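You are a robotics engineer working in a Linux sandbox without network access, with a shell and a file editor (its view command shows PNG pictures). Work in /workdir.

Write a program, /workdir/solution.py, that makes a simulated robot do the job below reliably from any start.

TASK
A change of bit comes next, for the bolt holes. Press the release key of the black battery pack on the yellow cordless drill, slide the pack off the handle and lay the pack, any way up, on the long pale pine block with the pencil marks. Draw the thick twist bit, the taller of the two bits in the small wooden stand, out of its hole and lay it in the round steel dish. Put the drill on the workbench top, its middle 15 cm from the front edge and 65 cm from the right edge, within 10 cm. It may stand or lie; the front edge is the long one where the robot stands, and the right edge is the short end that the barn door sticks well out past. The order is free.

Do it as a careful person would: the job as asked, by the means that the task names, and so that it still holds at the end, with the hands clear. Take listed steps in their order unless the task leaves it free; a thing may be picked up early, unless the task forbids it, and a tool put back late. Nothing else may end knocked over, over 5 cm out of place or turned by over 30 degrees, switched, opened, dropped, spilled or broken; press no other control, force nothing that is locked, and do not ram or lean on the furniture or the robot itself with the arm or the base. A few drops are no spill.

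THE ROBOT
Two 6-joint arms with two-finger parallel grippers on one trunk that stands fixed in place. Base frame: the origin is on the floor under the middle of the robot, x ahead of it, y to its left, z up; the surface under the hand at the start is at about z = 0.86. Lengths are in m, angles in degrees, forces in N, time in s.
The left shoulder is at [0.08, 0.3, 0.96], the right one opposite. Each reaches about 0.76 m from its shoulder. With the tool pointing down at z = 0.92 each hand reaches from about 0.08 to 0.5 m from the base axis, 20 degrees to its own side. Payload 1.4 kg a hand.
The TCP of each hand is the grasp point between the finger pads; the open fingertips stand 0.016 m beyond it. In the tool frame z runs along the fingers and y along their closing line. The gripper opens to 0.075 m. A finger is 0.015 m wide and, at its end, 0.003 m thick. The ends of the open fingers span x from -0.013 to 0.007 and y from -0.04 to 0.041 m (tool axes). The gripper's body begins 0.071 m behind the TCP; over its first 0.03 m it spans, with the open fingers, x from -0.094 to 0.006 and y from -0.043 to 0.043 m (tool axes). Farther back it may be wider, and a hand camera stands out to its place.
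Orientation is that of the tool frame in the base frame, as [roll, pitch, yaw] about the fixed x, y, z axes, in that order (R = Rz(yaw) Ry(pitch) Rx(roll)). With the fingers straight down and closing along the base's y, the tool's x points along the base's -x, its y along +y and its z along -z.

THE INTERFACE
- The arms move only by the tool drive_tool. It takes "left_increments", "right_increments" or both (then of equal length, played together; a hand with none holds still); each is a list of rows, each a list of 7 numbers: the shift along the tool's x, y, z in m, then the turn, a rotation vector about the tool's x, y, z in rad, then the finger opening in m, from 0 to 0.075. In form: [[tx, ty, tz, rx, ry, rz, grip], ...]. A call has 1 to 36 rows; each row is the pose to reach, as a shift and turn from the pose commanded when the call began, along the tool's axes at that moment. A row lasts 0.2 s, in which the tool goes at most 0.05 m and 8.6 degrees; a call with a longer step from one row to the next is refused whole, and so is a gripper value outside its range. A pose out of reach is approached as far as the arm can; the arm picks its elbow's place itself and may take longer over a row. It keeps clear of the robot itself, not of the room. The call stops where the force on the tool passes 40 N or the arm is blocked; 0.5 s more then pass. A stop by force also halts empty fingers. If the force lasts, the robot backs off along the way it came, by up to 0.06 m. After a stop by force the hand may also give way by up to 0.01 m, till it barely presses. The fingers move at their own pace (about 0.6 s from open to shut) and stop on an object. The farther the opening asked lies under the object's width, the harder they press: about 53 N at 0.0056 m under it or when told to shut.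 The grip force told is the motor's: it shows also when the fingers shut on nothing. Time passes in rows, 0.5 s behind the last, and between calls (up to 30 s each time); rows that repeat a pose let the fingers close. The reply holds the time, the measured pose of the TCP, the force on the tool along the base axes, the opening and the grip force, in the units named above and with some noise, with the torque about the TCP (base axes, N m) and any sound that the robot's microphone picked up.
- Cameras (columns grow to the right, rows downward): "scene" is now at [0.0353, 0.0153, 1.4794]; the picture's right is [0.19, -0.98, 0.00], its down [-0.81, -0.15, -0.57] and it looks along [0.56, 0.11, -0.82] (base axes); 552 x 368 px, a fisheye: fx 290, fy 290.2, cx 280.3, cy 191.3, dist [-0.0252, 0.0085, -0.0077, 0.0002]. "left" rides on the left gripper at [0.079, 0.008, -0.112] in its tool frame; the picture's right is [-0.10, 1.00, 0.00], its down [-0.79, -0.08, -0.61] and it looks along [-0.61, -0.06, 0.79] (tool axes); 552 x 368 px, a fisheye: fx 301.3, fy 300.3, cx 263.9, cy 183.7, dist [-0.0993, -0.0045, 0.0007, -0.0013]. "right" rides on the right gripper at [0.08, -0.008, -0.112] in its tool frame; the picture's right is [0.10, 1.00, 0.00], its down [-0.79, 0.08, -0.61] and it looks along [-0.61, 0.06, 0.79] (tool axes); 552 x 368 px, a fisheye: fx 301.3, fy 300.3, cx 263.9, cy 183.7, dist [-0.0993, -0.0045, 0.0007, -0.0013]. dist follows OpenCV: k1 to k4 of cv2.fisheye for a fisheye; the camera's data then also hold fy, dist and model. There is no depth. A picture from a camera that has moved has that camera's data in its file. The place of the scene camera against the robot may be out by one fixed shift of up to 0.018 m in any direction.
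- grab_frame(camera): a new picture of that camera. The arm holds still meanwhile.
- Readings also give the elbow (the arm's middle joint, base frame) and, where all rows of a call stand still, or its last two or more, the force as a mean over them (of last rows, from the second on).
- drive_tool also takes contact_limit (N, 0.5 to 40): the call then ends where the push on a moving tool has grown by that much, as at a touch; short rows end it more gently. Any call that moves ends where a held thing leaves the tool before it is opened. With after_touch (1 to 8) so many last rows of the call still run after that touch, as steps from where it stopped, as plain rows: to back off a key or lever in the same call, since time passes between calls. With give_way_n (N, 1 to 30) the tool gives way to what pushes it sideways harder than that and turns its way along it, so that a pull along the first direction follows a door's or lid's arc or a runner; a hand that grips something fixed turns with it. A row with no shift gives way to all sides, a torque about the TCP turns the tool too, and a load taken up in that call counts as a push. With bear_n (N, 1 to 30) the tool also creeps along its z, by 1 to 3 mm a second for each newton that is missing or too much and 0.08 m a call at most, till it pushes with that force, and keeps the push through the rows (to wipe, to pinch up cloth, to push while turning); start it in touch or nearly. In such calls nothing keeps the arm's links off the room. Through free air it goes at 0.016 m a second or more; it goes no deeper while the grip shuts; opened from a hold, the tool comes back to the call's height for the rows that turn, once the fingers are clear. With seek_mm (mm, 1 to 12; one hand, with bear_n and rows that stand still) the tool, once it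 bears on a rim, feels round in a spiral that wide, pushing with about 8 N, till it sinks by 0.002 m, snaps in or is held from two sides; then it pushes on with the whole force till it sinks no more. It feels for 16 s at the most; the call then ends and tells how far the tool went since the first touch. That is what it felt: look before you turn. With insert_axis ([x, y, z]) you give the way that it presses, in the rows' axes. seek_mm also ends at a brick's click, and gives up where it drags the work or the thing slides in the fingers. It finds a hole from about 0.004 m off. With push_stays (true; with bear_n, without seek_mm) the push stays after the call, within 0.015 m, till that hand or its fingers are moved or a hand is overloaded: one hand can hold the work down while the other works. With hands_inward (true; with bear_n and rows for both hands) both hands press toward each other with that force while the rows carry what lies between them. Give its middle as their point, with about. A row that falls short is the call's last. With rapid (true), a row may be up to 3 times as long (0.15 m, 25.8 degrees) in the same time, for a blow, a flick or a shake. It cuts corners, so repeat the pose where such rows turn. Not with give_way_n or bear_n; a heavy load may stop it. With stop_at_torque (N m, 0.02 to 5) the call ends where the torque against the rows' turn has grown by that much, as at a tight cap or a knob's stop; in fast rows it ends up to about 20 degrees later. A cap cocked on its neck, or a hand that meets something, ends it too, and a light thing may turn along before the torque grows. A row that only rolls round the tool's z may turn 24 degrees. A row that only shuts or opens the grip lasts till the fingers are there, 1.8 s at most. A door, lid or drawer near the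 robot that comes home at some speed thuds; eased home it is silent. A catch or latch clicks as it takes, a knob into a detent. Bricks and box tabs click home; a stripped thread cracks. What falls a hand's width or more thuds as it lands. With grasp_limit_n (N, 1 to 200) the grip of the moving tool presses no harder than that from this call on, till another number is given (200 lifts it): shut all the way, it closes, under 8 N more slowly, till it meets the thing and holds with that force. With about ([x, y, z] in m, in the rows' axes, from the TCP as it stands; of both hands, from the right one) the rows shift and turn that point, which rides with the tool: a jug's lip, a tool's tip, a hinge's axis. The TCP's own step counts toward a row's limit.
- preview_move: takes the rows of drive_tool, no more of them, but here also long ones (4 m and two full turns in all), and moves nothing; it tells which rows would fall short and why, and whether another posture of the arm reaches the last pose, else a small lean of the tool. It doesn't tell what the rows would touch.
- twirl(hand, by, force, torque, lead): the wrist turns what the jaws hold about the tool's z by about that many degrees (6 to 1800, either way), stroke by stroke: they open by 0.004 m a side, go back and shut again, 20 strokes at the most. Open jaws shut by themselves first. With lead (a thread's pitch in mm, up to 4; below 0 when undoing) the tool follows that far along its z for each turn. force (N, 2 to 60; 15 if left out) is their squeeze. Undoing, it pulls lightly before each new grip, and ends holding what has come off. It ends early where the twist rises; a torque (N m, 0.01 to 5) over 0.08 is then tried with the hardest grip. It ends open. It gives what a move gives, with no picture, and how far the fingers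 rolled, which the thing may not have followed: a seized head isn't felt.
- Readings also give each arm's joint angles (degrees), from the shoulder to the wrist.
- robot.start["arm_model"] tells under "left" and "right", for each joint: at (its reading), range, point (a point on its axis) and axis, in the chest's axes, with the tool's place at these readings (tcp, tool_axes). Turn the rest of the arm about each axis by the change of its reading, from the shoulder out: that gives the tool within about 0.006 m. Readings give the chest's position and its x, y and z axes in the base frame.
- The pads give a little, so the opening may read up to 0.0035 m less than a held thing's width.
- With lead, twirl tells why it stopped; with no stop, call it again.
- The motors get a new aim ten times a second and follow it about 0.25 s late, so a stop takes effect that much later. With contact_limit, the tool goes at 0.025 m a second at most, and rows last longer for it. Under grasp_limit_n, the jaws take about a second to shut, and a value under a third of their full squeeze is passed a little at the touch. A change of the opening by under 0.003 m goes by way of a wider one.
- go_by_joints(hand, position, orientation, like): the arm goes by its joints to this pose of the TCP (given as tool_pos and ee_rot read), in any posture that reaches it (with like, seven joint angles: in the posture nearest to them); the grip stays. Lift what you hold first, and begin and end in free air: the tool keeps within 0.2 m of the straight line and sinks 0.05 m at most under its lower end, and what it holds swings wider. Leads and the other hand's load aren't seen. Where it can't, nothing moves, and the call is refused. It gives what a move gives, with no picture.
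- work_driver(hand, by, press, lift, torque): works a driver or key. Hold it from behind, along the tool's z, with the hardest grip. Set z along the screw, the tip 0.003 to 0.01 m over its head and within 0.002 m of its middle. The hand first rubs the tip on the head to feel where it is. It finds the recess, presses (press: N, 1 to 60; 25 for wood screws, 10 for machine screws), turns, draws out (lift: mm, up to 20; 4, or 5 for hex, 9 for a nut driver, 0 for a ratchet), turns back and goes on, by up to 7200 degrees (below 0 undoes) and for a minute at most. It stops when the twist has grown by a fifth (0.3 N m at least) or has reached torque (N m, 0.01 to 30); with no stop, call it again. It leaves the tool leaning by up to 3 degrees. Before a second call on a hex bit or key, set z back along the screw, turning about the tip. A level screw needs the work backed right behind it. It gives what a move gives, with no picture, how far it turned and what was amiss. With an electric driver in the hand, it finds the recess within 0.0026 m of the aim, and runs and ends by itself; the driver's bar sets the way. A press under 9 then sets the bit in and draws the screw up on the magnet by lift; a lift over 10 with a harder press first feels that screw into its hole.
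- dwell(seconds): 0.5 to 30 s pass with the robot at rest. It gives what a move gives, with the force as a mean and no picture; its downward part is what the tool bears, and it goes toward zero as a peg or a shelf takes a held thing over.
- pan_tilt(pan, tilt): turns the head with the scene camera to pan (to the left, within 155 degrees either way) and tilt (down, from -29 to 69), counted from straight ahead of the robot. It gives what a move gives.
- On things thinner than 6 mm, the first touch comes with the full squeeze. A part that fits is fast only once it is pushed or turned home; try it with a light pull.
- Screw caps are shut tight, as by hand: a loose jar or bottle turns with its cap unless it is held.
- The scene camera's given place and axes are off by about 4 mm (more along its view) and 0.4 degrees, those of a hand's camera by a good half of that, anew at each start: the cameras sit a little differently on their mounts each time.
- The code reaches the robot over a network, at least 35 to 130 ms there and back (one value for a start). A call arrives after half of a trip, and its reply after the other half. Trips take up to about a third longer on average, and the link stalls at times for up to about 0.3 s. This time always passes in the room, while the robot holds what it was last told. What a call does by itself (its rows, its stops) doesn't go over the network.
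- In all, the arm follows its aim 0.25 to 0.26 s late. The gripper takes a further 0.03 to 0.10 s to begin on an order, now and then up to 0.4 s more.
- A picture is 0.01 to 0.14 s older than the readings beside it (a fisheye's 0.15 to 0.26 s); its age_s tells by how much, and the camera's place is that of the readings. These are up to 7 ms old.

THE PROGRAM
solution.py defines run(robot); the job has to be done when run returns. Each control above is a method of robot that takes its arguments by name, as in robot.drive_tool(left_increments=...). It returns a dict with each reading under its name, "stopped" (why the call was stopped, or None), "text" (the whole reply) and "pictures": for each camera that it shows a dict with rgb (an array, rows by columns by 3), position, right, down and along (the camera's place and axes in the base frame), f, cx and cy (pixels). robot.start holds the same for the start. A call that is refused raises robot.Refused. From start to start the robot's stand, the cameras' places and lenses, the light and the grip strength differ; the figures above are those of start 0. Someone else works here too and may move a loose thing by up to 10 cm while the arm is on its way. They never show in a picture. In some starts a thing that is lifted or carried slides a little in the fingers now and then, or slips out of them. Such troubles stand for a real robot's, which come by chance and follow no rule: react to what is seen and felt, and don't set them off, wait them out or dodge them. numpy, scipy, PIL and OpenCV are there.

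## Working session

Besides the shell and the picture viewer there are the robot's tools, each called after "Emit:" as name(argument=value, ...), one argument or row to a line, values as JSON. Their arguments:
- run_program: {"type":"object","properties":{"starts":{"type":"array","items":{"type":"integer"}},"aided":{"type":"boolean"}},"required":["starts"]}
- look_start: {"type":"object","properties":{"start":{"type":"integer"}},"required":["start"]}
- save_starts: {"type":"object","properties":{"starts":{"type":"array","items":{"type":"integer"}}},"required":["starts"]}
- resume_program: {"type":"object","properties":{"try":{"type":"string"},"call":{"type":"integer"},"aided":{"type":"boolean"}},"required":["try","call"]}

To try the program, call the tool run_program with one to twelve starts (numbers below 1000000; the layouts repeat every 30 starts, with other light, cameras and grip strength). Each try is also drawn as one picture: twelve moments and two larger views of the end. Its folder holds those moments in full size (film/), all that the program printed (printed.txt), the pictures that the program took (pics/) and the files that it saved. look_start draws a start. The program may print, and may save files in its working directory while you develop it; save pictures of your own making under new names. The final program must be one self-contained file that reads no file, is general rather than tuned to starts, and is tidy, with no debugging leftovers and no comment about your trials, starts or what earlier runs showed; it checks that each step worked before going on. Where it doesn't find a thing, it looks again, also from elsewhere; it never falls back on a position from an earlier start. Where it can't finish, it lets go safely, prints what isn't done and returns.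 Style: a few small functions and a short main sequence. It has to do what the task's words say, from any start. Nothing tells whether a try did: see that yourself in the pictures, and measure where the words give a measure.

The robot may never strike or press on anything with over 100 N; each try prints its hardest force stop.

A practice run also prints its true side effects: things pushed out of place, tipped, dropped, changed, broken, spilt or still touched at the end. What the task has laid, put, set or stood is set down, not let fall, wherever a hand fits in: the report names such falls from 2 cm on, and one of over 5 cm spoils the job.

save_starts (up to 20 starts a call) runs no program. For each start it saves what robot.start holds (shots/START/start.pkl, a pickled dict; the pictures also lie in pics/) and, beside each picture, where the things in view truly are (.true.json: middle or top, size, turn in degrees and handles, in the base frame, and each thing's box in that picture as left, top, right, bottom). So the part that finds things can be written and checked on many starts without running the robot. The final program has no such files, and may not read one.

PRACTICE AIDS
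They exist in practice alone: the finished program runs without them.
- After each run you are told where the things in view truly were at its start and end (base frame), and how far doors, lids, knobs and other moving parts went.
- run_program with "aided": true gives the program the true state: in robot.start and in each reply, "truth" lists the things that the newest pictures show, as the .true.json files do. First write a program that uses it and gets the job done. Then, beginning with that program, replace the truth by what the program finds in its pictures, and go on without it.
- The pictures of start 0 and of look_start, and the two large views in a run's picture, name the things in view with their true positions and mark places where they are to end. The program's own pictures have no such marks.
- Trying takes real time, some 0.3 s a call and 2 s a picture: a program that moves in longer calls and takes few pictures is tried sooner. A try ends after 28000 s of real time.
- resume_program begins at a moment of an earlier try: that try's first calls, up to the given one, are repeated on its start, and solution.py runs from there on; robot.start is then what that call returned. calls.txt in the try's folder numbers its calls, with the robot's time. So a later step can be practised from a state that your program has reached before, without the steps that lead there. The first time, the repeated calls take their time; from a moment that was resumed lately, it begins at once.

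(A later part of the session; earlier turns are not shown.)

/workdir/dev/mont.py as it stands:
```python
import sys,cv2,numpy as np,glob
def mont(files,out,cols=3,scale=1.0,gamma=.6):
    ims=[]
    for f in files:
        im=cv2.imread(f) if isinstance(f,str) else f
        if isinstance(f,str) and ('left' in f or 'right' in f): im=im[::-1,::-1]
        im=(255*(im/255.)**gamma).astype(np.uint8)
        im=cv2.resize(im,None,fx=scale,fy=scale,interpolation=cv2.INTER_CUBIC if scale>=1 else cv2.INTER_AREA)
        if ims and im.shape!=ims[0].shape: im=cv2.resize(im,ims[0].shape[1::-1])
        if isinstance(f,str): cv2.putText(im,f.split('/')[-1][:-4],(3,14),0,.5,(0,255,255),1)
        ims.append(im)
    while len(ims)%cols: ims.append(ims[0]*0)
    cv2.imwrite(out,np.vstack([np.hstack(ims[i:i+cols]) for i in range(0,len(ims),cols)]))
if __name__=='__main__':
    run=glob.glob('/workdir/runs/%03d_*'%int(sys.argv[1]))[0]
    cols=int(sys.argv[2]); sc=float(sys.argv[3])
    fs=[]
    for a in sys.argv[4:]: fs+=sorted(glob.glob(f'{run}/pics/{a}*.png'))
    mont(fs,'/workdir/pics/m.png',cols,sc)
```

```bash
cd /workdir; cat src/a_geom.py src/b_shapes.py
```

```text
"""Takes the pack off the cordless drill, lays the thick bit in the dish and puts the drill in its place.

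Things are found by fitting simple solid models to the edges in the pictures: the scene camera tells
where they are, and the hand's camera tells where the hand truly is against them. The arms are soft,
so loads and pushes are made by aiming beyond the pose that is wanted.
"""
import itertools

import cv2
import numpy as np
from scipy.spatial import ConvexHull
from scipy.spatial.transform import Rotation

BENCH_Z = 0.86
X, Y, Z = np.eye(3)
norm, inv = np.linalg.norm, np.linalg.inv
rng = np.random.default_rng(0)


class Trouble(Exception):
    """A step did not work out; it may be tried again after a new look."""


# ---------------------------------------------------------------- poses (4 x 4 matrices)

def unit(v):
    return v / (norm(v, axis=-1, keepdims=True) + 1e-12)


def shift(offset):
    pose = np.eye(4)
    pose[:3, 3] = offset
    return pose


def spin(vector):
    pose = np.eye(4)
    pose[:3, :3] = cv2.Rodrigues(np.asarray(vector, float))[0]
    return pose


def turn(axis, degrees):
    return spin(axis * np.radians(degrees))


def place(pose, points):
    return np.asarray(points) @ pose[:3, :3].T + pose[:3, 3]


def nudge(pose, step):
    """The pose shifted by step[:3] and turned about its own origin by step[3:], in base axes."""
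    moved = spin(step[3:]) @ pose
    moved[:3, 3] = pose[:3, 3] + step[:3]
    return moved


def step_between(start, end):
    rotation = Rotation.from_matrix(end[:3, :3] @ start[:3, :3].T)
    return np.r_[end[:3, 3] - start[:3, 3], rotation.as_rotvec()]


def distance(start, end):
    return norm(end[:3, 3] - start[:3, 3])


# ---------------------------------------------------------------- shapes of the things

class Solid:
    """A convex piece of one colour."""

    def __init__(self, corners, colour):
        self.corners, self.colour = np.array(corners, float), colour
        self.middle = self.corners.mean(0)
        hull = ConvexHull(self.corners)
        self.faces = hull.equations
        self.planes = np.unique(self.faces.round(5), axis=0)
        self.edges = np.array([(ends[k - 1], ends[k - 2], face, others[k])
                               for face, (ends, others) in enumerate(zip(hull.simplices, hull.neighbors))
                               for k in range(3) if others[k] > face])

    def rim(self, eye, spacing):
        """Points on the outline as seen from eye, and their outward normals."""
        facing = self.faces @ np.r_[eye, 1] > 0
        edges = self.edges[facing[self.edges[:, 2]] != facing[self.edges[:, 3]]]
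        starts = self.corners[edges[:, 0]]
        runs = self.corners[edges[:, 1]] - starts
        lengths = norm(runs, axis=1)
        marks = np.arange(spacing / 2, lengths.sum() - 1e-9, spacing)
        which = np.searchsorted(lengths.cumsum(), marks)
        points = starts[which] + unit(runs[which]) * (lengths.cumsum()[which] - marks)[:, None]
        normals = unit(np.cross(runs[which], points - eye))
        return points, normals * np.sign(((points - self.middle) * normals).sum(1))[:, None]

    def entry(self, eye, points):
        """Where the sight lines enter, as a share of the way to their points (inf for a miss)."""
        slopes = (points - eye) @ self.planes[:, :3].T + 1e-12
        shares = -(self.planes @ np.r_[eye, 1]) / slopes
        enter = np.where(slopes < 0, shares, -np.inf).max(1)
        leave = np.where(slopes > 0, shares, np.inf).min(1)
        return np.where((enter < leave) & (leave > 0), enter, np.inf)

    def gap(self, points):
        return (points @ self.planes[:, :3].T + self.planes[:, 3]).max(-1)


def box(xs, ys, zs, colour, bevel=0.0):
    corners = np.array(list(itertools.product(xs, ys, zs)))
    inward = bevel * np.sign(corners.mean(0) - corners)
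    return Solid(np.unique(np.vstack([corners + inward * (1 - axis) for axis in (X, Y, Z)]), axis=0), colour)


RING = [(np.cos(a), np.sin(a)) for a in np.arange(20) * np.pi / 10]


def turned(profile, colour, y=0.0):
    """A round piece about an upright axis; the profile lists (height, radius)."""
    return Solid([(r * c, y + r * s, z) for z, r in profile for c, s in RING], colour)


def oval_bar(stations):
    """A bar along y; each station is (y, z, half width, half height)."""
    return Solid([(a * c, y, z + b * s) for y, z, a, b in stations for c, s in RING], "dark")


# The drill and its pack share one frame: y runs from the head to the pack and z toward the chuck,
# which is also the way that the pack slides off.
HEAD_Y = -0.072
DRILL_MIDDLE = np.array([0, 0, 0.058])
HANDLE = np.array([(-0.038, 0.046, 0.016, 0.023), (-0.01, 0.045, 0.018, 0.024),
                   (0.055, 0.031, 0.019, 0.025), (0.087, 0.03, 0.018, 0.024)])
DRILL = [
    turned([(0.017, 0.03), (0.092, 0.031)], "yellow", HEAD_Y),                 # motor
    turned([(0, 0.023), (0.008, 0.029), (0.017, 0.03)], "dark", HEAD_Y),       # end cap
    turned([(0.092, 0.029), (0.12, 0.026)], "steel", HEAD_Y),                  # gearbox
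    turned([(0.12, 0.026), (0.144, 0.025)], "dark", HEAD_Y),                   # collar
    turned([(0.15, 0.021), (0.187, 0.021), (0.204, 0.013)], "dark", HEAD_Y),   # chuck
    turned([(0.204, 0.005), (0.245, 0.005)], "steel", HEAD_Y),                 # bit in the chuck
    turned([(0.244, 0.0175), (0.259, 0.0175)], "steel", HEAD_Y),
    box((-0.014, 0.014), (-0.047, -0.027), (0.068, 0.096), "yellow", 0.003),   # lamp
    box((-0.007, 0.007), (-0.027, -0.002), (0.06, 0.084), "dark"),             # trigger
    *(oval_bar(HANDLE[k:k + 2]) for k in range(len(HANDLE) - 1)),
    box((-0.035, 0.035), (0.085, 0.106), (0.003, 0.097), "dark", 0.003),       # foot
]
PACK = [
    box((-0.037, 0.037), (0.105, 0.149), (0.009, 0.122), "dark", 0.002),
    box((-0.013, 0.013), (0.097, 0.106), (0.103, 0.12), "dark"),               # release key
]
BLOCK = [box((-0.135, 0.135), (-0.0445, 0.0445), (0, 0.038), "pale")]
BIT = [turned([(-0.065, 0.0048), (0.065, 0.0048)], "steel")]
BIT_SEAT = shift([0, 0.048, 0.073])
STAND = [
    box((-0.03, 0.03), (-0.075, 0.075), (0.033, 0.034), "pale"),
    box((-0.03, 0.03), (-0.075, 0.075), (0, 0.033), "wood"),
    turned([(0.034, 0.002), (0.103, 0.002)], "steel"),                         # the thin bit
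]
SEATED_BIT = [turned([(0.034, 0.0048), (0.138, 0.0048)], "steel", BIT_SEAT[1, 3])]
DISH = [turned([(0.039, 0.075), (0.04, 0.075)], "steel"), turned([(0, 0.053), (0.039, 0.072)], "shade")]
# The bench's origin is the front right corner of its top.
BENCH = [box((0, 0.6), (0, 1.9), (-0.001, 0), "wood"), box((0, 0.6), (0, 1.9), (-0.06, -0.001), "shade")]


FINGER = np.array([(0.009, 0, 0.015), (0.009, 0.003, 0.015), (-0.007, 0, 0.018), (-0.007, 0.003, 0.018),
                   (0.01, 0, -0.066), (0.008, 0.025, -0.066), (0.008, 0.025, -0.048),
                   (-0.075, 0, -0.07), (-0.075, 0.02, -0.07)])


def hand_hulls(opening):
    """The corners of the two fingers and of the gripper's body, in the tool frame."""
    body = np.array(list(itertools.product((-0.094, 0.008), (-0.048, 0.048), (-0.11, -0.072))))
    return [(FINGER + Y * opening / 2) * [1, side, 1] for side in (1, -1)] + [body]


FINGER_BALLS = np.array([(0.003, 0.002, 0.012, 0.004), (-0.008, 0.002, 0.012, 0.004), (0.002, 0.004, -0.003, 0.005),
                         (-0.014, 0.004, -0.003, 0.005), (0.002, 0.005, -0.018, 0.006), (-0.027, 0.005, -0.018, 0.006),
                         (0, 0.009, -0.035, 0.009), (-0.038, 0.009, -0.035, 0.009), (-0.004, 0.013, -0.055, 0.013),
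                         (-0.03, 0.012, -0.055, 0.012), (-0.053, 0.011, -0.055, 0.011)])
BODY_BALLS = np.array([(x, y, -0.084, 0.013) for x in (-0.007, -0.03, -0.057, -0.081) for y in (-0.032, 0, 0.032)]
                      + [(-0.044, 0, -0.118, 0.035), (-0.044, 0, -0.16, 0.04)]
                      + [(0.083, 0, -0.118, 0.024), (0.05, 0, -0.125, 0.012), (0.02, 0, -0.125, 0.012)])


def hand_balls(opening):
    """Balls (x, y, z, radius) in the tool frame that fill the fingers, the gripper's body and its camera."""
    finger = FINGER_BALLS + [0, opening / 2, 0, 0]
    return np.vstack([finger, finger * [1, -1, 1, 1], BODY_BALLS])


def outline(solids, eye, spacing):
    """The visible borders of a shape: points, outward normals, and the number of each one's solid."""
    found = []
    for number, solid in enumerate(solids):
        points, normals = solid.rim(eye, spacing)
        seen = np.ones(len(points), bool)
        for other in solids:
            if other.colour != solid.colour:
                seen &= other.entry(eye, points - 0.0003 * normals) > 1 - 0.001 / norm(solid.middle - eye)
            elif other is not solid:
                seen &= np.isinf(other.entry(eye, points + 0.0015 * normals))
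        found.append((points[seen], normals[seen], np.full(seen.sum(), number)))
    return [np.concatenate(column) for column in zip(*found)]


class Thing:
    """A shape with its pose, and the ways in which it can rest on the bench."""

    def __init__(self, name, solids, rests=(np.eye(4),)):
        self.name, self.solids, self.rests, self.pose = name, solids, rests, None

    def corners(self, pose):
        return place(pose, np.vstack([solid.corners for solid in self.solids]))

    def gap(self, points):
        """About how far these points of the room are from the thing."""
        local = place(inv(self.pose), points)
        return np.min([solid.gap(local) for solid in self.solids], axis=0)

    def borders(self, pose, eye):
        """Outline points and normals in the base frame, some six pixels apart."""
        local = place(inv(pose), eye)
        points, normals, _ = outline(self.solids, local, 0.02 * norm(local - self.solids[0].middle))
        return place(pose, points), normals @ pose[:3, :3].T
```

```bash
cd /workdir; cat src/c_vision.py
```

```text
# ---------------------------------------------------------------- pictures

class View:
    """One picture with its camera, prepared for matching outlines."""

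    DIRECTIONS = 12

    def __init__(self, picture):
        self.picture = picture
        self.camera = shift(picture["position"])
        self.camera[:3, :3] = np.column_stack([picture["right"], picture["down"], picture["along"]])
        self.tones = cv2.GaussianBlur(np.log(picture["rgb"].astype(np.float32) + 20), (0, 0), 0.9)
        across, down = cv2.Sobel(self.tones, -1, 1, 0), cv2.Sobel(self.tones, -1, 0, 1)
        slopes = np.dstack([(across ** 2 - down ** 2).sum(2), 2 * (across * down).sum(2)])
        self.slopes = cv2.GaussianBlur(slopes, (0, 0), 0.6)
        self.grain = np.median(norm(self.slopes, axis=2))
        rows, columns = np.indices(self.tones.shape[:2])
        self.hidden = (np.hypot(columns - picture["cx"], rows - picture["cy"]) > 0.95 * picture["f"]).astype(np.uint8)
        self.hidden[[0, 1, -2, -1]] = self.hidden[:, [0, 1, -2, -1]] = 1

    def project(self, points, camera=None):
        """The pixels of points, through the fisheye lens."""
        local = place(inv(self.camera if camera is None else camera), points).astype(np.float32)
        aside = np.hypot(local[..., 0], local[..., 1]) + 1e-9
        angle = np.arctan2(aside, local[..., 2])
        lens = self.picture
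        radius = angle * np.polyval(np.float32([*lens["dist"][::-1], 1]), np.minimum(angle, 1.4) ** 2)
        scale, centre = np.float32([lens["f"], lens["fy"]]), np.float32([lens["cx"], lens["cy"]])
        return local[..., :2] * (radius / aside)[..., None] * scale + centre

    def index(self, pixels):
        height, width = self.hidden.shape
        return (np.clip(pixels[..., 1] + 0.5, 0, height - 1).astype(int),
                np.clip(pixels[..., 0] + 0.5, 0, width - 1).astype(int))

    def hide(self, corners):
        """Leaves out what a convex body with these corners covers."""
        pixels = self.project((corners[:, None] + corners[None]).reshape(-1, 3) / 2)
        hull = cv2.convexHull(pixels.round().astype(np.int32))
        cv2.fillConvexPoly(self.hidden, hull, 1)
        cv2.polylines(self.hidden, [hull], True, 1, 9)

    def facing(self, points, normals, camera=None):
        """The angles in the picture of an outline's normals."""
        way = self.project(points + 0.002 * normals, camera) - self.project(points, camera)
        return np.arctan2(way[..., 1], way[..., 0])

    def contrast(self, slopes, angle):
        """How strong an edge is, in units of the grain, counting only one that faces this angle."""
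        size = norm(slopes, axis=-1) + 1e-9
        agreement = (slopes[..., 0] * np.cos(2 * angle) + slopes[..., 1] * np.sin(2 * angle)) / size
        return np.sqrt(size / self.grain), np.maximum(agreement, 0) ** 3

    def edge_maps(self, reach):
        """For each direction, how near (0 to 1) each pixel is to an edge, out to reach pixels."""
        disc = cv2.getStructuringElement(cv2.MORPH_ELLIPSE, (reach + 1, reach + 1))
        maps = []
        for k in range(self.DIRECTIONS):
            size, agreement = self.contrast(self.slopes, k * np.pi / self.DIRECTIONS)
            near = cv2.GaussianBlur(cv2.dilate(np.float32(agreement * size / (size + 5)), disc), (0, 0), 0.5 * reach)
            maps.append(np.where(self.hidden, near.mean(), near))
        return np.array(maps)

    def match(self, maps, pixels, angles):
        """The mean nearness to edges for each of many placings of one outline."""
        direction = np.round(angles * self.DIRECTIONS / np.pi).astype(int) % self.DIRECTIONS
        return maps[(direction, *self.index(pixels))].mean(-1)

    def nearest_edges(self, camera, points, normals, reach):
        """For outline points: how many pixels outward the likeliest edge lies, and how sure (0 to 1) it is."""
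        steps = np.linspace(-3 * reach, 3 * reach, int(max(6 * reach, 20)) + 1)
        pixel = norm(points - camera[:3, 3], axis=1, keepdims=True) / self.picture["f"]
        lines = self.project(points[:, None] + (normals * pixel)[:, None] * steps[:, None], camera)
        slopes = cv2.remap(self.slopes, lines, None, cv2.INTER_CUBIC)
        size, agreement = self.contrast(slopes, self.facing(points, normals, camera)[:, None])
        peak = (size >= np.roll(size, 1, 1)) & (size > np.roll(size, -1, 1)) & (self.hidden[self.index(lines)] == 0)
        weight = peak * agreement * size ** 2 / (size ** 2 + 9) * np.exp(-0.5 * (steps / reach) ** 2)
        return steps[weight.argmax(1)], weight.max(1)

    def in_sight(self, thing, pose, camera):
        points, normals = thing.borders(pose, camera[:3, 3])
        seen = self.hidden[self.index(self.project(points, camera))] == 0
        return points[seen], normals[seen]

    def support(self, thing, pose, camera):
        """The share of the thing's outline that the picture confirms; 0 if too little of it is in sight."""
        points, normals = self.in_sight(thing, pose, camera)
        return self.nearest_edges(camera, points, normals, 2)[1].mean() if len(points) >= 8 else 0.0


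def pixel_rates(view, camera, points, normals, pivot):
    """How many pixels outward outline points go for each part of a nudge about the pivot."""
    scale = view.picture["f"] / norm(points - camera[:3, 3], axis=1, keepdims=True)
    return np.hstack([normals, np.cross(points - pivot[:3, 3], normals)]) * scale


def align(view, mount, play, guesses, start=None, reaches=(6, 5, 4, 3, 3, 2, 2, 1.5, 1.5, 1.5)):
    """Fits the camera and things to the picture's edges.

    The camera rides on the pose mount, which may be off by play (the spreads of a nudge); guesses lists
    (thing, pose, play). Gives the mount's nudge, the camera and the things' poses.
    """
    spreads = np.concatenate([play] + [guess[2] for guess in guesses])
    steps = np.zeros((len(guesses) + 1, 6))
    steps[0] = 0 if start is None else start
    for reach in (*reaches, None):
        true_mount = nudge(mount, steps[0])
        camera = true_mount @ inv(mount) @ view.camera
        poses = [nudge(guess[1], step) for guess, step in zip(guesses, steps[1:])]
        if reach is None:
            return steps[0], camera, poses
        matrix, pull = np.eye(len(spreads)), -steps.ravel() / np.maximum(spreads, 1e-9)
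        for k, (guess, pose) in enumerate(zip(guesses, poses), 1):
            points, normals = view.in_sight(guess[0], pose, camera)
            if len(points):
                offsets, weights = view.nearest_edges(camera, points, normals, reach)
                rates = np.zeros((len(points), len(spreads)))
                rates[:, :6] = -pixel_rates(view, camera, points, normals, true_mount)
                rates[:, 6 * k:6 * k + 6] = pixel_rates(view, camera, points, normals, pose)
                weighted = (rates * spreads).T * weights / reach ** 2
                matrix += weighted @ (rates * spreads)
                pull += weighted @ offsets
        steps += (np.linalg.solve(matrix, pull) * spreads).reshape(-1, 6)


def rough_nudge(view, mount, play, things):
    """Searches widely for the nudge of the camera's mount that lays the things' outlines on edges."""
    borders = [thing.borders(thing.pose, view.camera[:3, 3]) for thing in things]
    points, normals = (np.vstack(column) for column in zip(*borders))
    angles, pivot = view.facing(points, normals), mount[:3, 3]
    tries = rng.normal(size=(3000, 6))
    for reach in (10, 4):
        maps = view.edge_maps(reach)
        for _ in range(6):
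            steps = tries * play
            seen = (points - pivot - steps[:, None, :3]) @ Rotation.from_rotvec(steps[:, 3:]).as_matrix() + pivot
            scores = view.match(maps, view.project(seen), angles) - 0.001 * (tries ** 2).sum(1)
            best = tries[np.argsort(-scores)[:70]]
            a, b, c = best[rng.integers(len(best), size=(3, 400))]
            tries = np.vstack([best, a + rng.uniform(0.1, 0.7, (400, 1)) * (b - c)])
    return best[0] * play


def colour_maps(view, spots):
    """How well (0 to 1) each pixel suits each colour, judged against the bench's own colour at the spots."""
    index = view.index(view.project(spots))
    tones = view.tones[index][view.hidden[index] == 0]
    warmth = tones[:, 0] - tones[:, 2]
    bench = np.median(tones[warmth >= np.median(warmth)], axis=0)
    bright = (view.tones - bench).mean(2)
    warm = view.tones[..., 0] - view.tones[..., 2] - (bench[0] - bench[2])

    def ramp(values, none, full):
        return np.clip((values - none) / (full - none), 0, 1)

    grey = ramp(warm, -0.15, -0.35)
    maps = {"yellow": ramp(warm, 0.05, 0.3), "dark": grey * ramp(bright, -0.1, -0.4), "steel": grey,
            "pale": (1 - grey) * ramp(bright, -0.05, 0.3), "wood": 1 - grey, "shade": ramp(bright, 0.1, -0.2)}
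    return {name: np.where(view.hidden, 0.3, values) for name, values in maps.items()}


def placings(view, maps, colours, thing, rest, spots):
    """Scores the thing, turned as rest, with the middle of its first solid over each of the spots."""
    offset = -place(rest, thing.solids[0].middle)
    offset[2] = -thing.corners(rest)[:, 2].min()
    pose = shift(spots.mean(0) + offset) @ rest
    eye = place(inv(pose), view.camera[:3, 3])
    points, normals, numbers = outline(thing.solids, eye, 0.06 * np.ptp(thing.corners(rest), axis=0).max())
    inner = 0.7 * points + 0.3 * np.array([solid.middle for solid in thing.solids])[numbers]
    moves = (spots - spots.mean(0))[:, None]
    angles = view.facing(place(pose, points), normals @ pose[:3, :3].T)
    edges = view.match(maps, view.project(place(pose, points) + moves), angles)
    tint = colours[(numbers, *view.index(view.project(place(pose, inner) + moves)))].mean(1)
    best = np.argmax(edges + 0.5 * tint)
    return edges[best] + 0.5 * tint[best], tint[best], shift(moves[best, 0]) @ pose


def search(view, colours, thing, spots, yaws=range(0, 360, 12)):
    """The thing's likeliest pose over the spots, with how well the edges and the colours bear it out."""
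    maps, found = view.edge_maps(2), []
    layers = np.array([colours[solid.colour] for solid in thing.solids])
    likely = cv2.blur(layers[0], (5, 5)) > 0.35
    for rest in thing.rests:
        height = place(rest, thing.solids[0].middle)[2] - thing.corners(rest)[:, 2].min()
        chosen = spots[likely[view.index(view.project(spots + height * Z))]]
        patches = np.floor(chosen[:, :2] / 0.25) @ [100, 1]
        found += [placings(view, maps, layers, thing, turn(Z, yaw) @ rest, chosen[patches == patch])
                  for patch in np.unique(patches) for yaw in yaws]
    results = [(0.0, 0.0, None)]
    for _, tint, pose in sorted(found, key=lambda item: -item[0])[:8]:
        pose = align(view, view.camera, FIXED, [(thing, pose, 5 * ON_BENCH)], reaches=(3, 2, 2, 1.5, 1.5))[2][0]
        results.append((view.support(thing, pose, view.camera), tint, pose))
    return max(results, key=lambda item: item[0] + 0.5 * item[1])


def grid(xs, ys, z, spacing=0.01):
    return np.array(list(itertools.product(np.arange(*xs, spacing), np.arange(*ys, spacing), [z])))


FIXED = np.zeros(6)
ON_BENCH = np.array([0.004, 0.004, 0, 0, 0, 0.03])
```

```bash
cd /workdir; cat src/d_arm.py src/e_shop.py
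```

```text
# ---------------------------------------------------------------- one arm

DOWN = turn(Y, 180)                                  # the fingers straight down, the camera toward the robot
WIDE = 0.075
STIFFNESS = np.array([80, 80, 80, 30, 10, 10])       # of the joints, N m per radian


def lean_of(vector, heading):
    return np.arctan2(vector @ heading, vector[2])


class Linkage:
    """The geometry of one arm."""

    def __init__(self, model, chest):
        points = np.array(model["point"]) + chest
        tool = shift(np.array(model["tcp"]) + chest)
        tool[:3, :3] = np.array(model["tool_axes"]).T
        wrist = points[6] + tool[:3, 2] * ((points[5] - points[6]) @ tool[:3, 2])
        self.foot = np.r_[points[0, :2], points[1, 2]]
        self.lengths = norm(np.diff([self.foot, points[1], points[3], points[4], wrist], axis=0), axis=1)
        self.wrist = place(inv(tool), wrist)
        self.limits = np.radians(model["range"])[[0, 1, 3, 4, 5, 6]]
        self.limits[1:4] += (self.joints(tool)[1:4] - np.radians(model["at"])[[1, 3, 4]])[:, None]
        self.limits[4] -= np.pi / 2
        self.limits[2, 0] = np.radians(8)

    def joints(self, pose):
        offset, upper, fore, last = self.lengths
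        wrist, along = place(pose, self.wrist), pose[:3, 2]
        heading = unit((wrist - self.foot) * [1, 1, 0])
        side = np.array([-heading[1], heading[0], 0])
        link = unit(along - side * (along @ side))
        span = wrist - last * link - self.foot - offset * heading
        stretch = (span @ span - upper ** 2 - fore ** 2) / (2 * upper * fore)
        elbow = np.arccos(np.clip(stretch, -1, 1)) - max(0, stretch - 1)
        shoulder = lean_of(span, heading) - np.arctan2(fore * np.sin(elbow), upper + fore * np.cos(elbow))
        pitch = (lean_of(link, heading) - shoulder - elbow + np.pi) % (2 * np.pi) - np.pi
        across = np.cross(link, side)
        return np.array([np.arctan2(heading[1], heading[0]), shoulder, elbow, pitch,
                         np.arcsin(np.clip(along @ side, -1, 1)), np.arctan2(across @ pose[:3, 1], -across @ pose[:3, 0])])

    def frames(self, joints):
        """The tool's pose, and a point and the axis of each joint."""
        frame, points, axes = shift(self.foot), [], []
        reaches = self.lengths[:, None] * [X, Z, Z, Z]
        for angle, axis, reach in zip(joints, (Z, Y, Y, Y, -X, Z), (*reaches, 0 * Z, -self.wrist)):
            points.append(frame[:3, 3])
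            axes.append(frame[:3, :3] @ axis)
            frame = frame @ spin(axis * angle) @ shift(reach)
        return frame, np.array(points), np.array(axes)

    def levers(self, joints):
        """Each joint's torque for a unit force at the tool, along x, y and z."""
        pose, points, axes = self.frames(joints)
        return np.cross(axes, pose[:3, 3] - points)

    def margin(self, joints):
        """Degrees to the nearest end of a joint's range."""
        return np.degrees(np.minimum(joints - self.limits[:, 0], self.limits[:, 1] - joints).min())


class Arm:
    """Moves one hand to true poses, pushing or bearing with a given force."""

    def __init__(self, robot, side):
        self.robot, self.side, self.reply = robot, side, robot.start
        self.linkage = Linkage(robot.start["arm_model"][side], np.array(robot.start["chest position"]))
        self.command = self.goal = self.read_pose()
        self.error = np.zeros(6)          # the nudge from the pose as read to the true one
        self.trim = np.zeros(6)           # joint angles added to the aim, against friction and sag
        self.force = np.zeros(3)
        self.grip = WIDE
        self.held, self.hold = None, None    # the thing in the hand, and its pose in the tool frame

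    def read_pose(self):
        pose = shift(self.reply[self.side + "_tool_pos"])
        pose[:3, :3] = Rotation.from_euler("xyz", self.reply[self.side + "_ee_rot"], degrees=True).as_matrix()
        return pose

    @property
    def pose(self):
        return nudge(self.read_pose(), self.error)

    @property
    def opening(self):
        return self.reply[self.side + "_opening"]

    def joints(self, pose):
        return self.linkage.joints(nudge(pose, -self.error))

    def aim(self, pose, force):
        """The joint angles to ask for, so that the hand comes to the pose while it exerts the force."""
        joints = self.joints(pose)
        return joints + self.linkage.levers(joints) @ force / STIFFNESS if any(force) else joints

    def margin(self, pose, force=np.zeros(3)):
        return min(self.linkage.margin(self.joints(pose)), self.linkage.margin(self.aim(pose, force)))

    def give(self, direction):
        """How far the hand yields along the direction, in m per N."""
        return ((self.linkage.levers(self.joints(self.goal)) @ direction) ** 2 / STIFFNESS).sum()

    def balls(self, pose, opening):
        """Balls that fill the hand and the forearm."""
        hand = hand_balls(opening)
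        elbow, wrist = self.linkage.frames(self.joints(pose))[1][2:4]
        return np.vstack([np.c_[place(pose, hand[:, :3]), hand[:, 3]], np.c_[np.linspace(elbow, wrist, 5), [0.045] * 5]])

    def drive(self, commands, pace):
        """Sends the commanded poses, with steps of pace m or less between them."""
        path = [self.command]
        for command in commands:
            start, step = path[-1], step_between(path[-1], command)
            count = int(max(norm(step[:3]) / pace, norm(step[3:]) / min(0.14, 4 * pace))) + 1
            path += [nudge(start, step * k / count) for k in range(1, count + 1)]
        path.append(path[-1])
        for first in range(1, len(path), 36):
            part, back = path[first:first + 36], inv(self.command)
            rows = [[*map(float, step_between(np.eye(4), back @ pose)), float(self.grip)] for pose in part]
            self.reply = self.robot.drive_tool(**{self.side + "_increments": rows})
            self.command = part[-1]
            if self.reply["stopped"] or "out of reach" in self.reply["text"]:
                why = self.reply["stopped"] or "a pose was out of reach"
                self.rest()
                self.command, self.goal = self.read_pose(), self.pose
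                self.trim, self.force = np.zeros(6), np.zeros(3)
                raise Trouble(f"the {self.side} hand stopped: {why}")

    def follow(self, poses, force=None, pace=0.04):
        """Goes through the poses, while the force changes evenly to the new one."""
        forces = np.linspace(self.force, self.force if force is None else force, len(poses) + 1)[1:]
        low, high = self.linkage.limits.T
        aims = [np.clip(self.aim(pose, push) + self.trim, low + 0.02, high - 0.02) for pose, push in zip(poses, forces)]
        self.goal, self.force = poses[-1], forces[-1]
        self.drive([self.linkage.frames(joints)[0] for joints in aims], pace)

    def line(self, pose, force=None, pace=0.015):
        self.follow(straight(self.goal, pose, 0.9 * pace), force, pace)

    def settle(self, tolerance=0.002):
        """Takes out what friction and sag have left between the hand and its goal."""
        for _ in range(3):
            miss = step_between(self.pose, self.goal)
            if norm(miss[:3]) < tolerance and norm(miss[3:]) < 15 * tolerance:
                return
            self.trim = np.clip(self.trim + 0.8 * (self.joints(self.goal) - self.joints(self.pose)), -0.1, 0.1)
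            self.line(self.goal)

    def strain(self, direction, lead):
        """Aims lead m farther along the direction; what the hand cannot follow becomes force."""
        self.line(self.goal, self.force + direction * lead / self.give(direction), pace=0.006)
        gone = (self.pose - self.goal)[:3, 3] @ direction
        self.force = self.force - direction * gone / self.give(direction)
        self.goal = shift(direction * gone) @ self.goal

    def relax(self):
        """Takes the tension out of the arm, so that it does not spring when the fingers open."""
        self.trim = np.zeros(6)
        for _ in range(3):
            before = self.pose
            self.follow([before], np.zeros(3), pace=0.012)
            if distance(before, self.pose) < 0.002:
                return

        self.grip = opening
        self.drive([self.command], 0.01)

    def rest(self):
        self.reply = self.robot.dwell(seconds=0.5)


def straight(start, end, spacing):
    step = step_between(start, end)
    count = int(max(norm(step[:3]), 0.25 * norm(step[3:])) / spacing) + 1
    return [nudge(start, step * k / count) for k in range(1, count + 1)]


# ---------------------------------------------------------------- the workplace

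HAND_PLAY = np.array([0.01, 0.01, 0.01, 0.045, 0.045, 0.045])


class Shop:
    """Both arms and what is known about the things on the bench."""

    def __init__(self, robot):
        self.robot = robot
        self.left, self.right = self.arms = Arm(robot, "left"), Arm(robot, "right")
        self.bench = Thing("bench", BENCH)
        self.drill = Thing("drill", DRILL + PACK, [turn(X, -1), turn(Y, 90), turn(Y, -90), turn(X, -90)])
        self.pack = Thing("pack", PACK, [turn(X, a) for a in (0, 90, 180, 270)] + [turn(Y, 90), turn(Y, -90)])
        self.block = Thing("pine block", BLOCK)
        self.stand = Thing("bit stand", STAND + SEATED_BIT)
        self.bit = Thing("bit", BIT, [turn(X, 90)])
        self.dish = Thing("dish", DISH)

    def standing(self):
        """The things whose place is known and that no hand carries."""
        things = (self.drill, self.pack, self.block, self.stand, self.bit, self.dish)
        return [thing for thing in things if thing.pose is not None and all(arm.held is not thing for arm in self.arms)]

    def other(self, arm):
        return self.right if arm is self.left else self.left

    def gaps(self, balls, crowd=None):
        """How far each ball is from the bench, the things, and the balls of the crowd."""
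        centres = balls[..., :3]
        gaps = [thing.gap(centres) for thing in self.standing()] + [centres[..., 2] - BENCH_Z]
        if crowd is not None:
            gaps.append((norm(centres[..., None, :] - crowd[:, :3], axis=-1) - crowd[:, 3]).min(-1) - 0.01)
        return np.min(gaps, axis=0) - balls[..., 3]

    def travel(self, arm, pose, pace=0.04):
        """Takes the hand to the pose by the joints, round whatever is in the way."""
        start, end = arm.joints(arm.goal), arm.joints(pose)
        crowd = self.other(arm).balls(self.other(arm).goal, WIDE)
        load = np.zeros((0, 3)) if arm.held is None else arm.held.corners(arm.hold)

        def route(via):
            legs = [np.linspace(a, b, int(np.abs((b - a) * [1, 1, 1, 0.5, 0.5, 0.5]).max() / 0.05) + 2)[1:]
                    for a, b in ((start, via), (via, end))]
            return [nudge(arm.linkage.frames(joints)[0], arm.error) for joints in np.vstack(legs)]

        def risk(via):
            poses = route(via)
            balls = np.array([np.vstack([arm.balls(p, arm.opening), np.c_[place(p, load), 0 * load[:, 0]]]) for p in poses])
            gaps = np.minimum(self.gaps(balls, crowd), balls[..., 2] - balls[..., 3] - BENCH_Z - 0.025).min(1)
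            return len(poses) + (np.maximum(0.04 - gaps, 0) ** 2).sum() * 2e4

        best = (start + end) / 2
        least = risk(best)
        low, high = arm.linkage.limits.T
        for spread in np.linspace(0.5, 0.1, 80):
            if least < len(route(best)) + 3:
                break
            via = np.clip(best + spread * rng.normal(size=6), low + 0.1, high - 0.1)
            if (value := risk(via)) < least:
                best, least = via, value
        arm.follow(route(best), pace=pace)

    def park(self, arm):
        """Takes the hand out of the scene camera's way."""
        side = np.sign(arm.linkage.foot[1])
        pose = shift([0.2, 0.5 * side, BENCH_Z + 0.2]) @ turn(Z, 50 * side) @ turn(Y, -30) @ DOWN
        if distance(arm.goal, pose) > 0.03:
            arm.trim = np.zeros(6)
            self.travel(arm, pose)

    def scene_view(self):
        self.robot.dwell(seconds=0.5)
        view = View(self.robot.grab_frame(camera="scene")["pictures"]["scene"])
        return view

    def survey(self):
        self.robot.pan_tilt(pan=0, tilt=48)
        view = self.scene_view()
        spots = grid((0.25, 0.9), (-0.6, 0.6), BENCH_Z)
        colours = colour_maps(view, spots)
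        self.bench.pose = search(view, colours, self.bench, grid((0.45, 0.85), (0, 0.7), BENCH_Z - 0.06, 0.015), range(-20, 21, 2))[2]
        for thing in (self.drill, self.block, self.stand, self.dish):
            support, tint, thing.pose = search(view, colours, thing, spots)
            note("survey", thing, view, view.camera, support, tint)

    def hand_view(self, arm):
        arm.rest()
        view = View(self.robot.grab_frame(camera=arm.side)["pictures"][arm.side])
        view.camera = arm.pose @ inv(arm.read_pose()) @ view.camera
        for corners in hand_hulls(arm.opening):
            view.hide(place(arm.pose, corners))
        return view

    def sight(self, arm, thing, play=HAND_PLAY):
        """Learns from the hand's camera where the hand is against the thing."""
        view = self.hand_view(arm)
        if arm.held is not None:
            view.hide(arm.held.corners(arm.pose @ arm.hold))
        things = [thing] + [other for other in self.standing() if other is not thing]
        start = rough_nudge(view, arm.pose, play, things)
        step, camera, poses = align(view, arm.pose, play, [(each, each.pose, ON_BENCH) for each in things], start)
        support = view.support(thing, poses[0], camera)
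        thing.pose = poses[0]
        note("sight", thing, view, camera, support, step)
        if support < 0.25:
            raise Trouble(f"the {thing.name} is not where it was")
        error = step_between(arm.read_pose(), nudge(arm.pose, step))
        arm.goal, arm.error = nudge(nudge(arm.goal, -arm.error), error), error

    def merit(self, arm, poses, opening, force=np.zeros(3), crowd=None):
        """How good a run of poses is for the arm, in mm of room; -inf if it is out of reach."""
        margin = np.inf
        for pose in poses:
            margin = min(margin, arm.margin(pose, force))
            if margin < 3:
                return -np.inf
        gaps = self.gaps(np.array([arm.balls(pose, opening) for pose in poses]), crowd).min(0)
        return 0.3 * min(margin, 20) - 1000 * norm(np.maximum(0.012 - gaps, 0), 3)
```

```bash
cd /workdir; cat src/f_task.py src/z_dev.py dev/load.py dev/nm.py dev/t12.py
```

```text
# ---------------------------------------------------------------- the steps

HANDLE_OPENING = 0.066


def handle_grasps():
    """Tool poses in the drill's frame, across the handle, with the camera toward the head."""
    return [shift([0, y, np.interp(y, HANDLE[:, 0], HANDLE[:, 1])]) @ turn(Y, lean) @ turn(X, swing) @ DOWN @ turn(Z, -90)
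            for lean in range(-180, 180, 5) for swing, y in ((0, 0.015), (10, 0.018), (10, 0.028), (20, 0.023), (20, 0.033))]


def key_grasps():
    """Tool poses in the pack's frame that pinch its free end, with one finger on the release key."""
    return [shift([0, 0.125, 0.111]) @ turn(Y, lean) @ DOWN @ turn(Z, flip) @ shift([0.002, 0, -0.008])
            for lean in range(-70, 71, 5) for flip in (0, 180)]


def backed(pose, by):
    return pose @ shift(-by * Z)


def close_in(shop, arm, thing, grasp, opening, retreat):
    """Takes the open hand to the grasp (in the thing's frame) from the way of retreat, looking twice on the way."""
    arm.grip = opening
    shop.travel(arm, thing.pose @ shift(retreat) @ grasp)
    shop.sight(arm, thing)
    arm.line(thing.pose @ shift(0.45 * retreat) @ grasp)
    arm.settle(0.003)
    shop.sight(arm, thing, 0.4 * HAND_PLAY)
    arm.line(thing.pose @ shift(0.4 * retreat) @ grasp)
    arm.line(thing.pose @ grasp, pace=0.008)
    arm.settle(0.003)


def grip_handle(shop, arm, force, crowd=None):
    drill = shop.drill
    merits = [(shop.merit(arm, [backed(drill.pose @ grasp, by) for by in (0, 0.03, 0.11)], HANDLE_OPENING, force, crowd), grasp) for grasp in handle_grasps()]
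    merit, grasp = max(merits, key=lambda item: item[0])
    print("handle", merit, grasp.round(2)[:3].tolist())
    close_in(shop, arm, drill, grasp, HANDLE_OPENING, -0.11 * grasp[:3, 2])
    shop.sight(arm, drill, 0.4 * HAND_PLAY)
    print('at grasp', (1000*step_between(drill.pose @ grasp, arm.pose)).round())
    arm.set_grip(0)
    shop.hand_view(arm)


def run(robot):
    shop = Shop(robot)
    for arm in shop.arms:
        arm.line(shift(0.07 * Z) @ arm.goal, pace=0.03)
        shop.park(arm)
    shop.survey()
    arm, drill = shop.left, shop.drill
    target = place(shop.bench.pose, [0.15, 0.65, 0])
    print('target', target)
    grip_handle(shop, arm, 12 * Z)
    start = arm.goal
    arm.held, arm.hold = drill, inv(arm.pose) @ drill.pose
    for _ in range(20):
        arm.strain(Z, 0.015)
        print('lift', (arm.goal - start)[2, 3], arm.force)
        if (arm.goal - start)[2, 3] > 0.02:
            break
    arm.settle(0.004)
    shop.hand_view(arm)
    shop.scene_view()
    arm.line(shift((target - place(drill.pose, DRILL_MIDDLE)) * [1, 1, 0]) @ arm.goal, pace=0.01)
    arm.settle(0.004)
    shop.hand_view(arm)
    for _ in range(20):
        arm.strain(-Z, 0.015)
        print('lower', (arm.goal - start)[2, 3], arm.force)
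        if arm.force[2] < 0:
            break
    arm.relax()
    arm.set_grip(HANDLE_OPENING)
    shop.hand_view(arm)
    arm.line(backed(arm.goal, 0.1))
    shop.hand_view(arm)


# ======== development only
import pickle as _pk, traceback as _tb
_LOG=[]; _N=[0]; _STATE={}
_SHORT={'cordless drill':'D','black battery pack':'P','3/8 inch twist bit':'B','steel parts dish':'dish','pine test block':'blk','bit stand':'st'}
def note(kind,thing,view,camera,*vals):
    _N[0]+=1
    f=lambda v: (f'{v:.2f}' if np.ndim(v)==0 else str((np.array(v[:3])*1000).round().astype(int))+str(np.degrees(v[3:]).round(1)))
    pose=thing.pose
    for a in _STATE['shop'].arms:
        if a.held is thing: pose=a.pose@a.hold
    at='' if pose is None else f'{pose[:3,3].round(3)} {Rotation.from_matrix(pose[:3,:3]).as_rotvec(degrees=True).round()}'
    print(f'[{_N[0]}]',kind,thing.name,at,*map(f,vals))
    _LOG.append(dict(note=kind,n=_N[0],thing=thing.name,nsol=len(thing.solids),pose=pose,camera=camera,cam0=view.camera,hidden=view.hidden,vals=vals,arms={a.side:(a.pose,a.held and a.held.name,a.hold) for a in _STATE['shop'].arms},things={t.name:(t.pose,len(t.solids)) for t in _STATE['shop'].standing()}))
    im=np.ascontiguousarray((255*(view.picture['rgb'][...,::-1]/255.)**.6).astype(np.uint8))
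    for t,p in [(thing,pose)]+[(t,t.pose) for t in _STATE['shop'].standing() if t is not thing]:
        if p is not None:
            for u in view.project(view.in_sight(t,p,camera)[0],camera): cv2.circle(im,(int(u[0]+.5),int(u[1]+.5)),0,(0,255,0) if t is thing else (255,255,0),-1)
    if view.camera[2,3]<1.35: im=np.ascontiguousarray(im[::-1,::-1])
    cv2.putText(im,f'{_N[0]} {kind} {thing.name}',(3,14),0,.5,(0,255,255),1)
    cv2.imwrite(f'n{_N[0]:03d}.png',im)
class _Spy:
    def __init__(s,r): s._r=r; s.start=r.start; s.Refused=r.Refused; s._n=0; s._last={}
    def __getattr__(s,name):
        def call(**kw):
            rep=getattr(s._r,name)(**kw); s._n+=1
            _LOG.append(dict(call=name,n=s._n,kw=kw,rep=rep))
            o=''
            if name=='drive_tool':
                side='left' if 'left_increments' in kw else 'right'
                a=getattr(_STATE['shop'],side); a.reply=rep; e=step_between(a.goal,a.pose)
                o=f" #{s._n} t{rep['t']:.0f} {side[0]} {a.pose[:3,3].round(3)} e{(e[:3]*1000).round().astype(int)}{np.degrees(e[3:]).round().astype(int)} f{a.force.round().astype(int)} F{np.round(rep[side+'_ft_force']).astype(int)} o{rep[side+'_opening']*1000:.1f}"
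            for t in rep.get('truth') or []:
                k=_SHORT.get(t['name']); v=np.r_[np.array(t.get('centre',[0,0,0]))*1000,t.get('yaw',0),t.get('tilt',0)]
                if k and (k not in s._last or np.abs(v-s._last[k]).max()>1.5): s._last[k]=v; o+=f' {k}{v.round().astype(int)}'
            extra=[l for l in rep['text'].split('\n') if not l.startswith(('t:','left_','right_','chest','head','left joints','right joints','taken'))]
            if extra or rep['stopped']: o+=f" !{rep['stopped'] or ''} {extra}"
            if o: print(' '.join(o.split()).replace('[ ','['))
            return rep
        return call
_run=run; _init=Shop.__init__
def _new(self,robot): _STATE['shop']=self; _init(self,robot)
Shop.__init__=_new
def run(robot):
    import builtins,sys
    out=open('trace.txt','w'); tail=[]
    def p(*a,**k):
        builtins.print(*a,file=out,flush=True)
        if sys._getframe(1).f_code.co_name not in('call','note') and isinstance(a[0],str) and a[0][:1].isupper(): tail.append(' '.join(map(str,a)))
    globals()['print']=p
    try: _run(_Spy(robot))
    except Exception: tail.append(_tb.format_exc()[-600:]); builtins.print(_tb.format_exc(),file=out,flush=True)
    _pk.dump([robot.start]+_LOG,open('log.pkl','wb')); builtins.print('\n'.join(tail[-12:]))
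import glob,pickle,time,json,sys
for _f in sorted(glob.glob('/workdir/src/[a-y]_*.py')): exec(compile(open(_f).read(),_f,'exec'))
from mont import mont
def bright(rgb,s=1,g=.6):
    im=(255*(rgb[...,::-1]/255.)**g).astype(np.uint8)
    return cv2.resize(im,None,fx=s,fy=s,interpolation=cv2.INTER_CUBIC)
def over(im,v,th,pose,cam=None,s=1,col=(0,255,0)):
    cam=v.camera if cam is None else cam
    eye=place(inv(pose),cam[:3,3]); P,_,_=outline(th.solids,eye,.012*norm(eye-th.solids[0].middle)/s)
    for u in (v.project(place(pose,P),cam)+.5)*s-.5: cv2.circle(im,tuple(np.round(u).astype(int).tolist()),0,col,-1)
def seated(): return STAND+[Solid(place(BIT_SEAT,BIT[0].corners),'steel')]
OFF={}
for o,ss in [((0,0),[0,3,6,9,12,15,18]),((-.05,-.05),[1,4,7,10,13,16,19]),((0,-.05),[2,11,14,17,20,21,22,25,26,27]),((-.1,-.15),[5,8,23,24,28,29])]:
    for s in ss: OFF[s]=np.r_[o,0]
def truth(st):
    o=shift(OFF[st%30]); out={}
    for n,so,p in [('drill',DRILL+PACK,shift([.72,.1238,.8585])@turn(X,-1.15)),('block',BLOCK,shift([.51,.39,.86])),('stand',seated(),shift([.58,-.11,.86])),('dish',DISH,shift([.535,-.259,.86])),('bench',BENCH,shift([.4,-.56,.86]))]:
        out[n]=Thing(n,so); out[n].pose=o@p
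    return out
def rdpose(rd,n):
    T=shift(rd[n+'_tool_pos']); T[:3,:3]=Rotation.from_euler('xyz',rd[n+'_ee_rot'],degrees=True).as_matrix(); return T
def handview(r):
    (n,c),=r['pictures'].items(); v=View(c); M=rdpose(r['read'],n)
    for h in hand_hulls(r['read'][n+'_opening']): v.hide(place(M,h))
    return n,v,M
import sys,glob,cv2
from mont import mont
run=glob.glob('/workdir/runs/%03d_start%s'%(int(sys.argv[1]),sys.argv[2]))[0]
fs=[]
for a in sys.argv[5:]:
    if a[0]=='p': fs+=sorted(glob.glob(f'{run}/pics/{int(a[1:]):03d}*.png'))
    elif a[0]=='f': fs+=sorted(glob.glob(f'{run}/film/{int(a[1:]):02d}*.png'))
    elif a[0]=='l': fs+=sorted(glob.glob(f'{run}/pics/*.png'))[-int(a[1:]):]
    else: fs.append(cv2.imread(f'{run}/n{int(a):03d}.png'))
import numpy as np
fs=[f if isinstance(f,str) else (255*(f/255.)**(1/.6)).astype(np.uint8) for f in fs]
mont(fs,'/workdir/pics/m.png',int(sys.argv[3]),float(sys.argv[4]))
from load import *
d=pickle.load(open('../shots/0/start.pkl','rb'))
class R: start=d
s=Shop(R)
for a in s.arms:
    q=a.joints(a.pose); print(np.degrees(q).round(1),step_between(a.linkage.frames(q)[0],a.pose).round(5))
    q=np.array([.3,.2,1.2,.3,.5,-1.]); print(a.linkage.joints(a.linkage.frames(q)[0]))
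for st in (0,1,2,8):
    v=View(pickle.load(open(f'../runs/007_start{st}/log.pkl','rb'))[0]['pictures']['scene']); T=truth(st)
    spots = grid((0.25, 0.9), (-0.6, 0.6), BENCH_Z); col=colour_maps(v,spots)
    a,b,p=search(v,col,s.stand,spots); print(a,b,step_between(T['stand'].pose,p).round(3))
    a,b,p=search(v,col,s.bench,grid((0.45, 0.85), (0, 0.7), BENCH_Z - 0.06, 0.015), range(-20, 21, 2)); print(a,b,step_between(T['bench'].pose,p).round(3))
```

```bash
cd /workdir/dev; cat mont.py; python3 - <<'E'
from load import *
ims=[]
for st in (0,1,2,8):
    L=pickle.load(open(f'../runs/007_start{st}/log.pkl','rb'))
    ims.append(L[0]['pictures']['scene']['rgb'][...,::-1].copy())
mont(ims,'/workdir/pics/m.png',2,1.5)
E
```

```text
import sys,cv2,numpy as np,glob
def mont(files,out,cols=3,scale=1.0,gamma=.6):
    ims=[]
    for f in files:
        im=cv2.imread(f) if isinstance(f,str) else f
        if isinstance(f,str) and ('left' in f or 'right' in f): im=im[::-1,::-1]
        im=(255*(im/255.)**gamma).astype(np.uint8)
        im=cv2.resize(im,None,fx=scale,fy=scale,interpolation=cv2.INTER_CUBIC if scale>=1 else cv2.INTER_AREA)
        if ims and im.shape!=ims[0].shape: im=cv2.resize(im,ims[0].shape[1::-1])
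        if isinstance(f,str): cv2.putText(im,f.split('/')[-1][:-4],(3,14),0,.5,(0,255,255),1)
        ims.append(im)
    while len(ims)%cols: ims.append(ims[0]*0)
    cv2.imwrite(out,np.vstack([np.hstack(ims[i:i+cols]) for i in range(0,len(ims),cols)]))
if __name__=='__main__':
    run=glob.glob('/workdir/runs/%03d_*'%int(sys.argv[1]))[0]
    cols=int(sys.argv[2]); sc=float(sys.argv[3])
    fs=[]
    for a in sys.argv[4:]: fs+=sorted(glob.glob(f'{run}/pics/{a}*.png'))
    mont(fs,'/workdir/pics/m.png',cols,sc)
```

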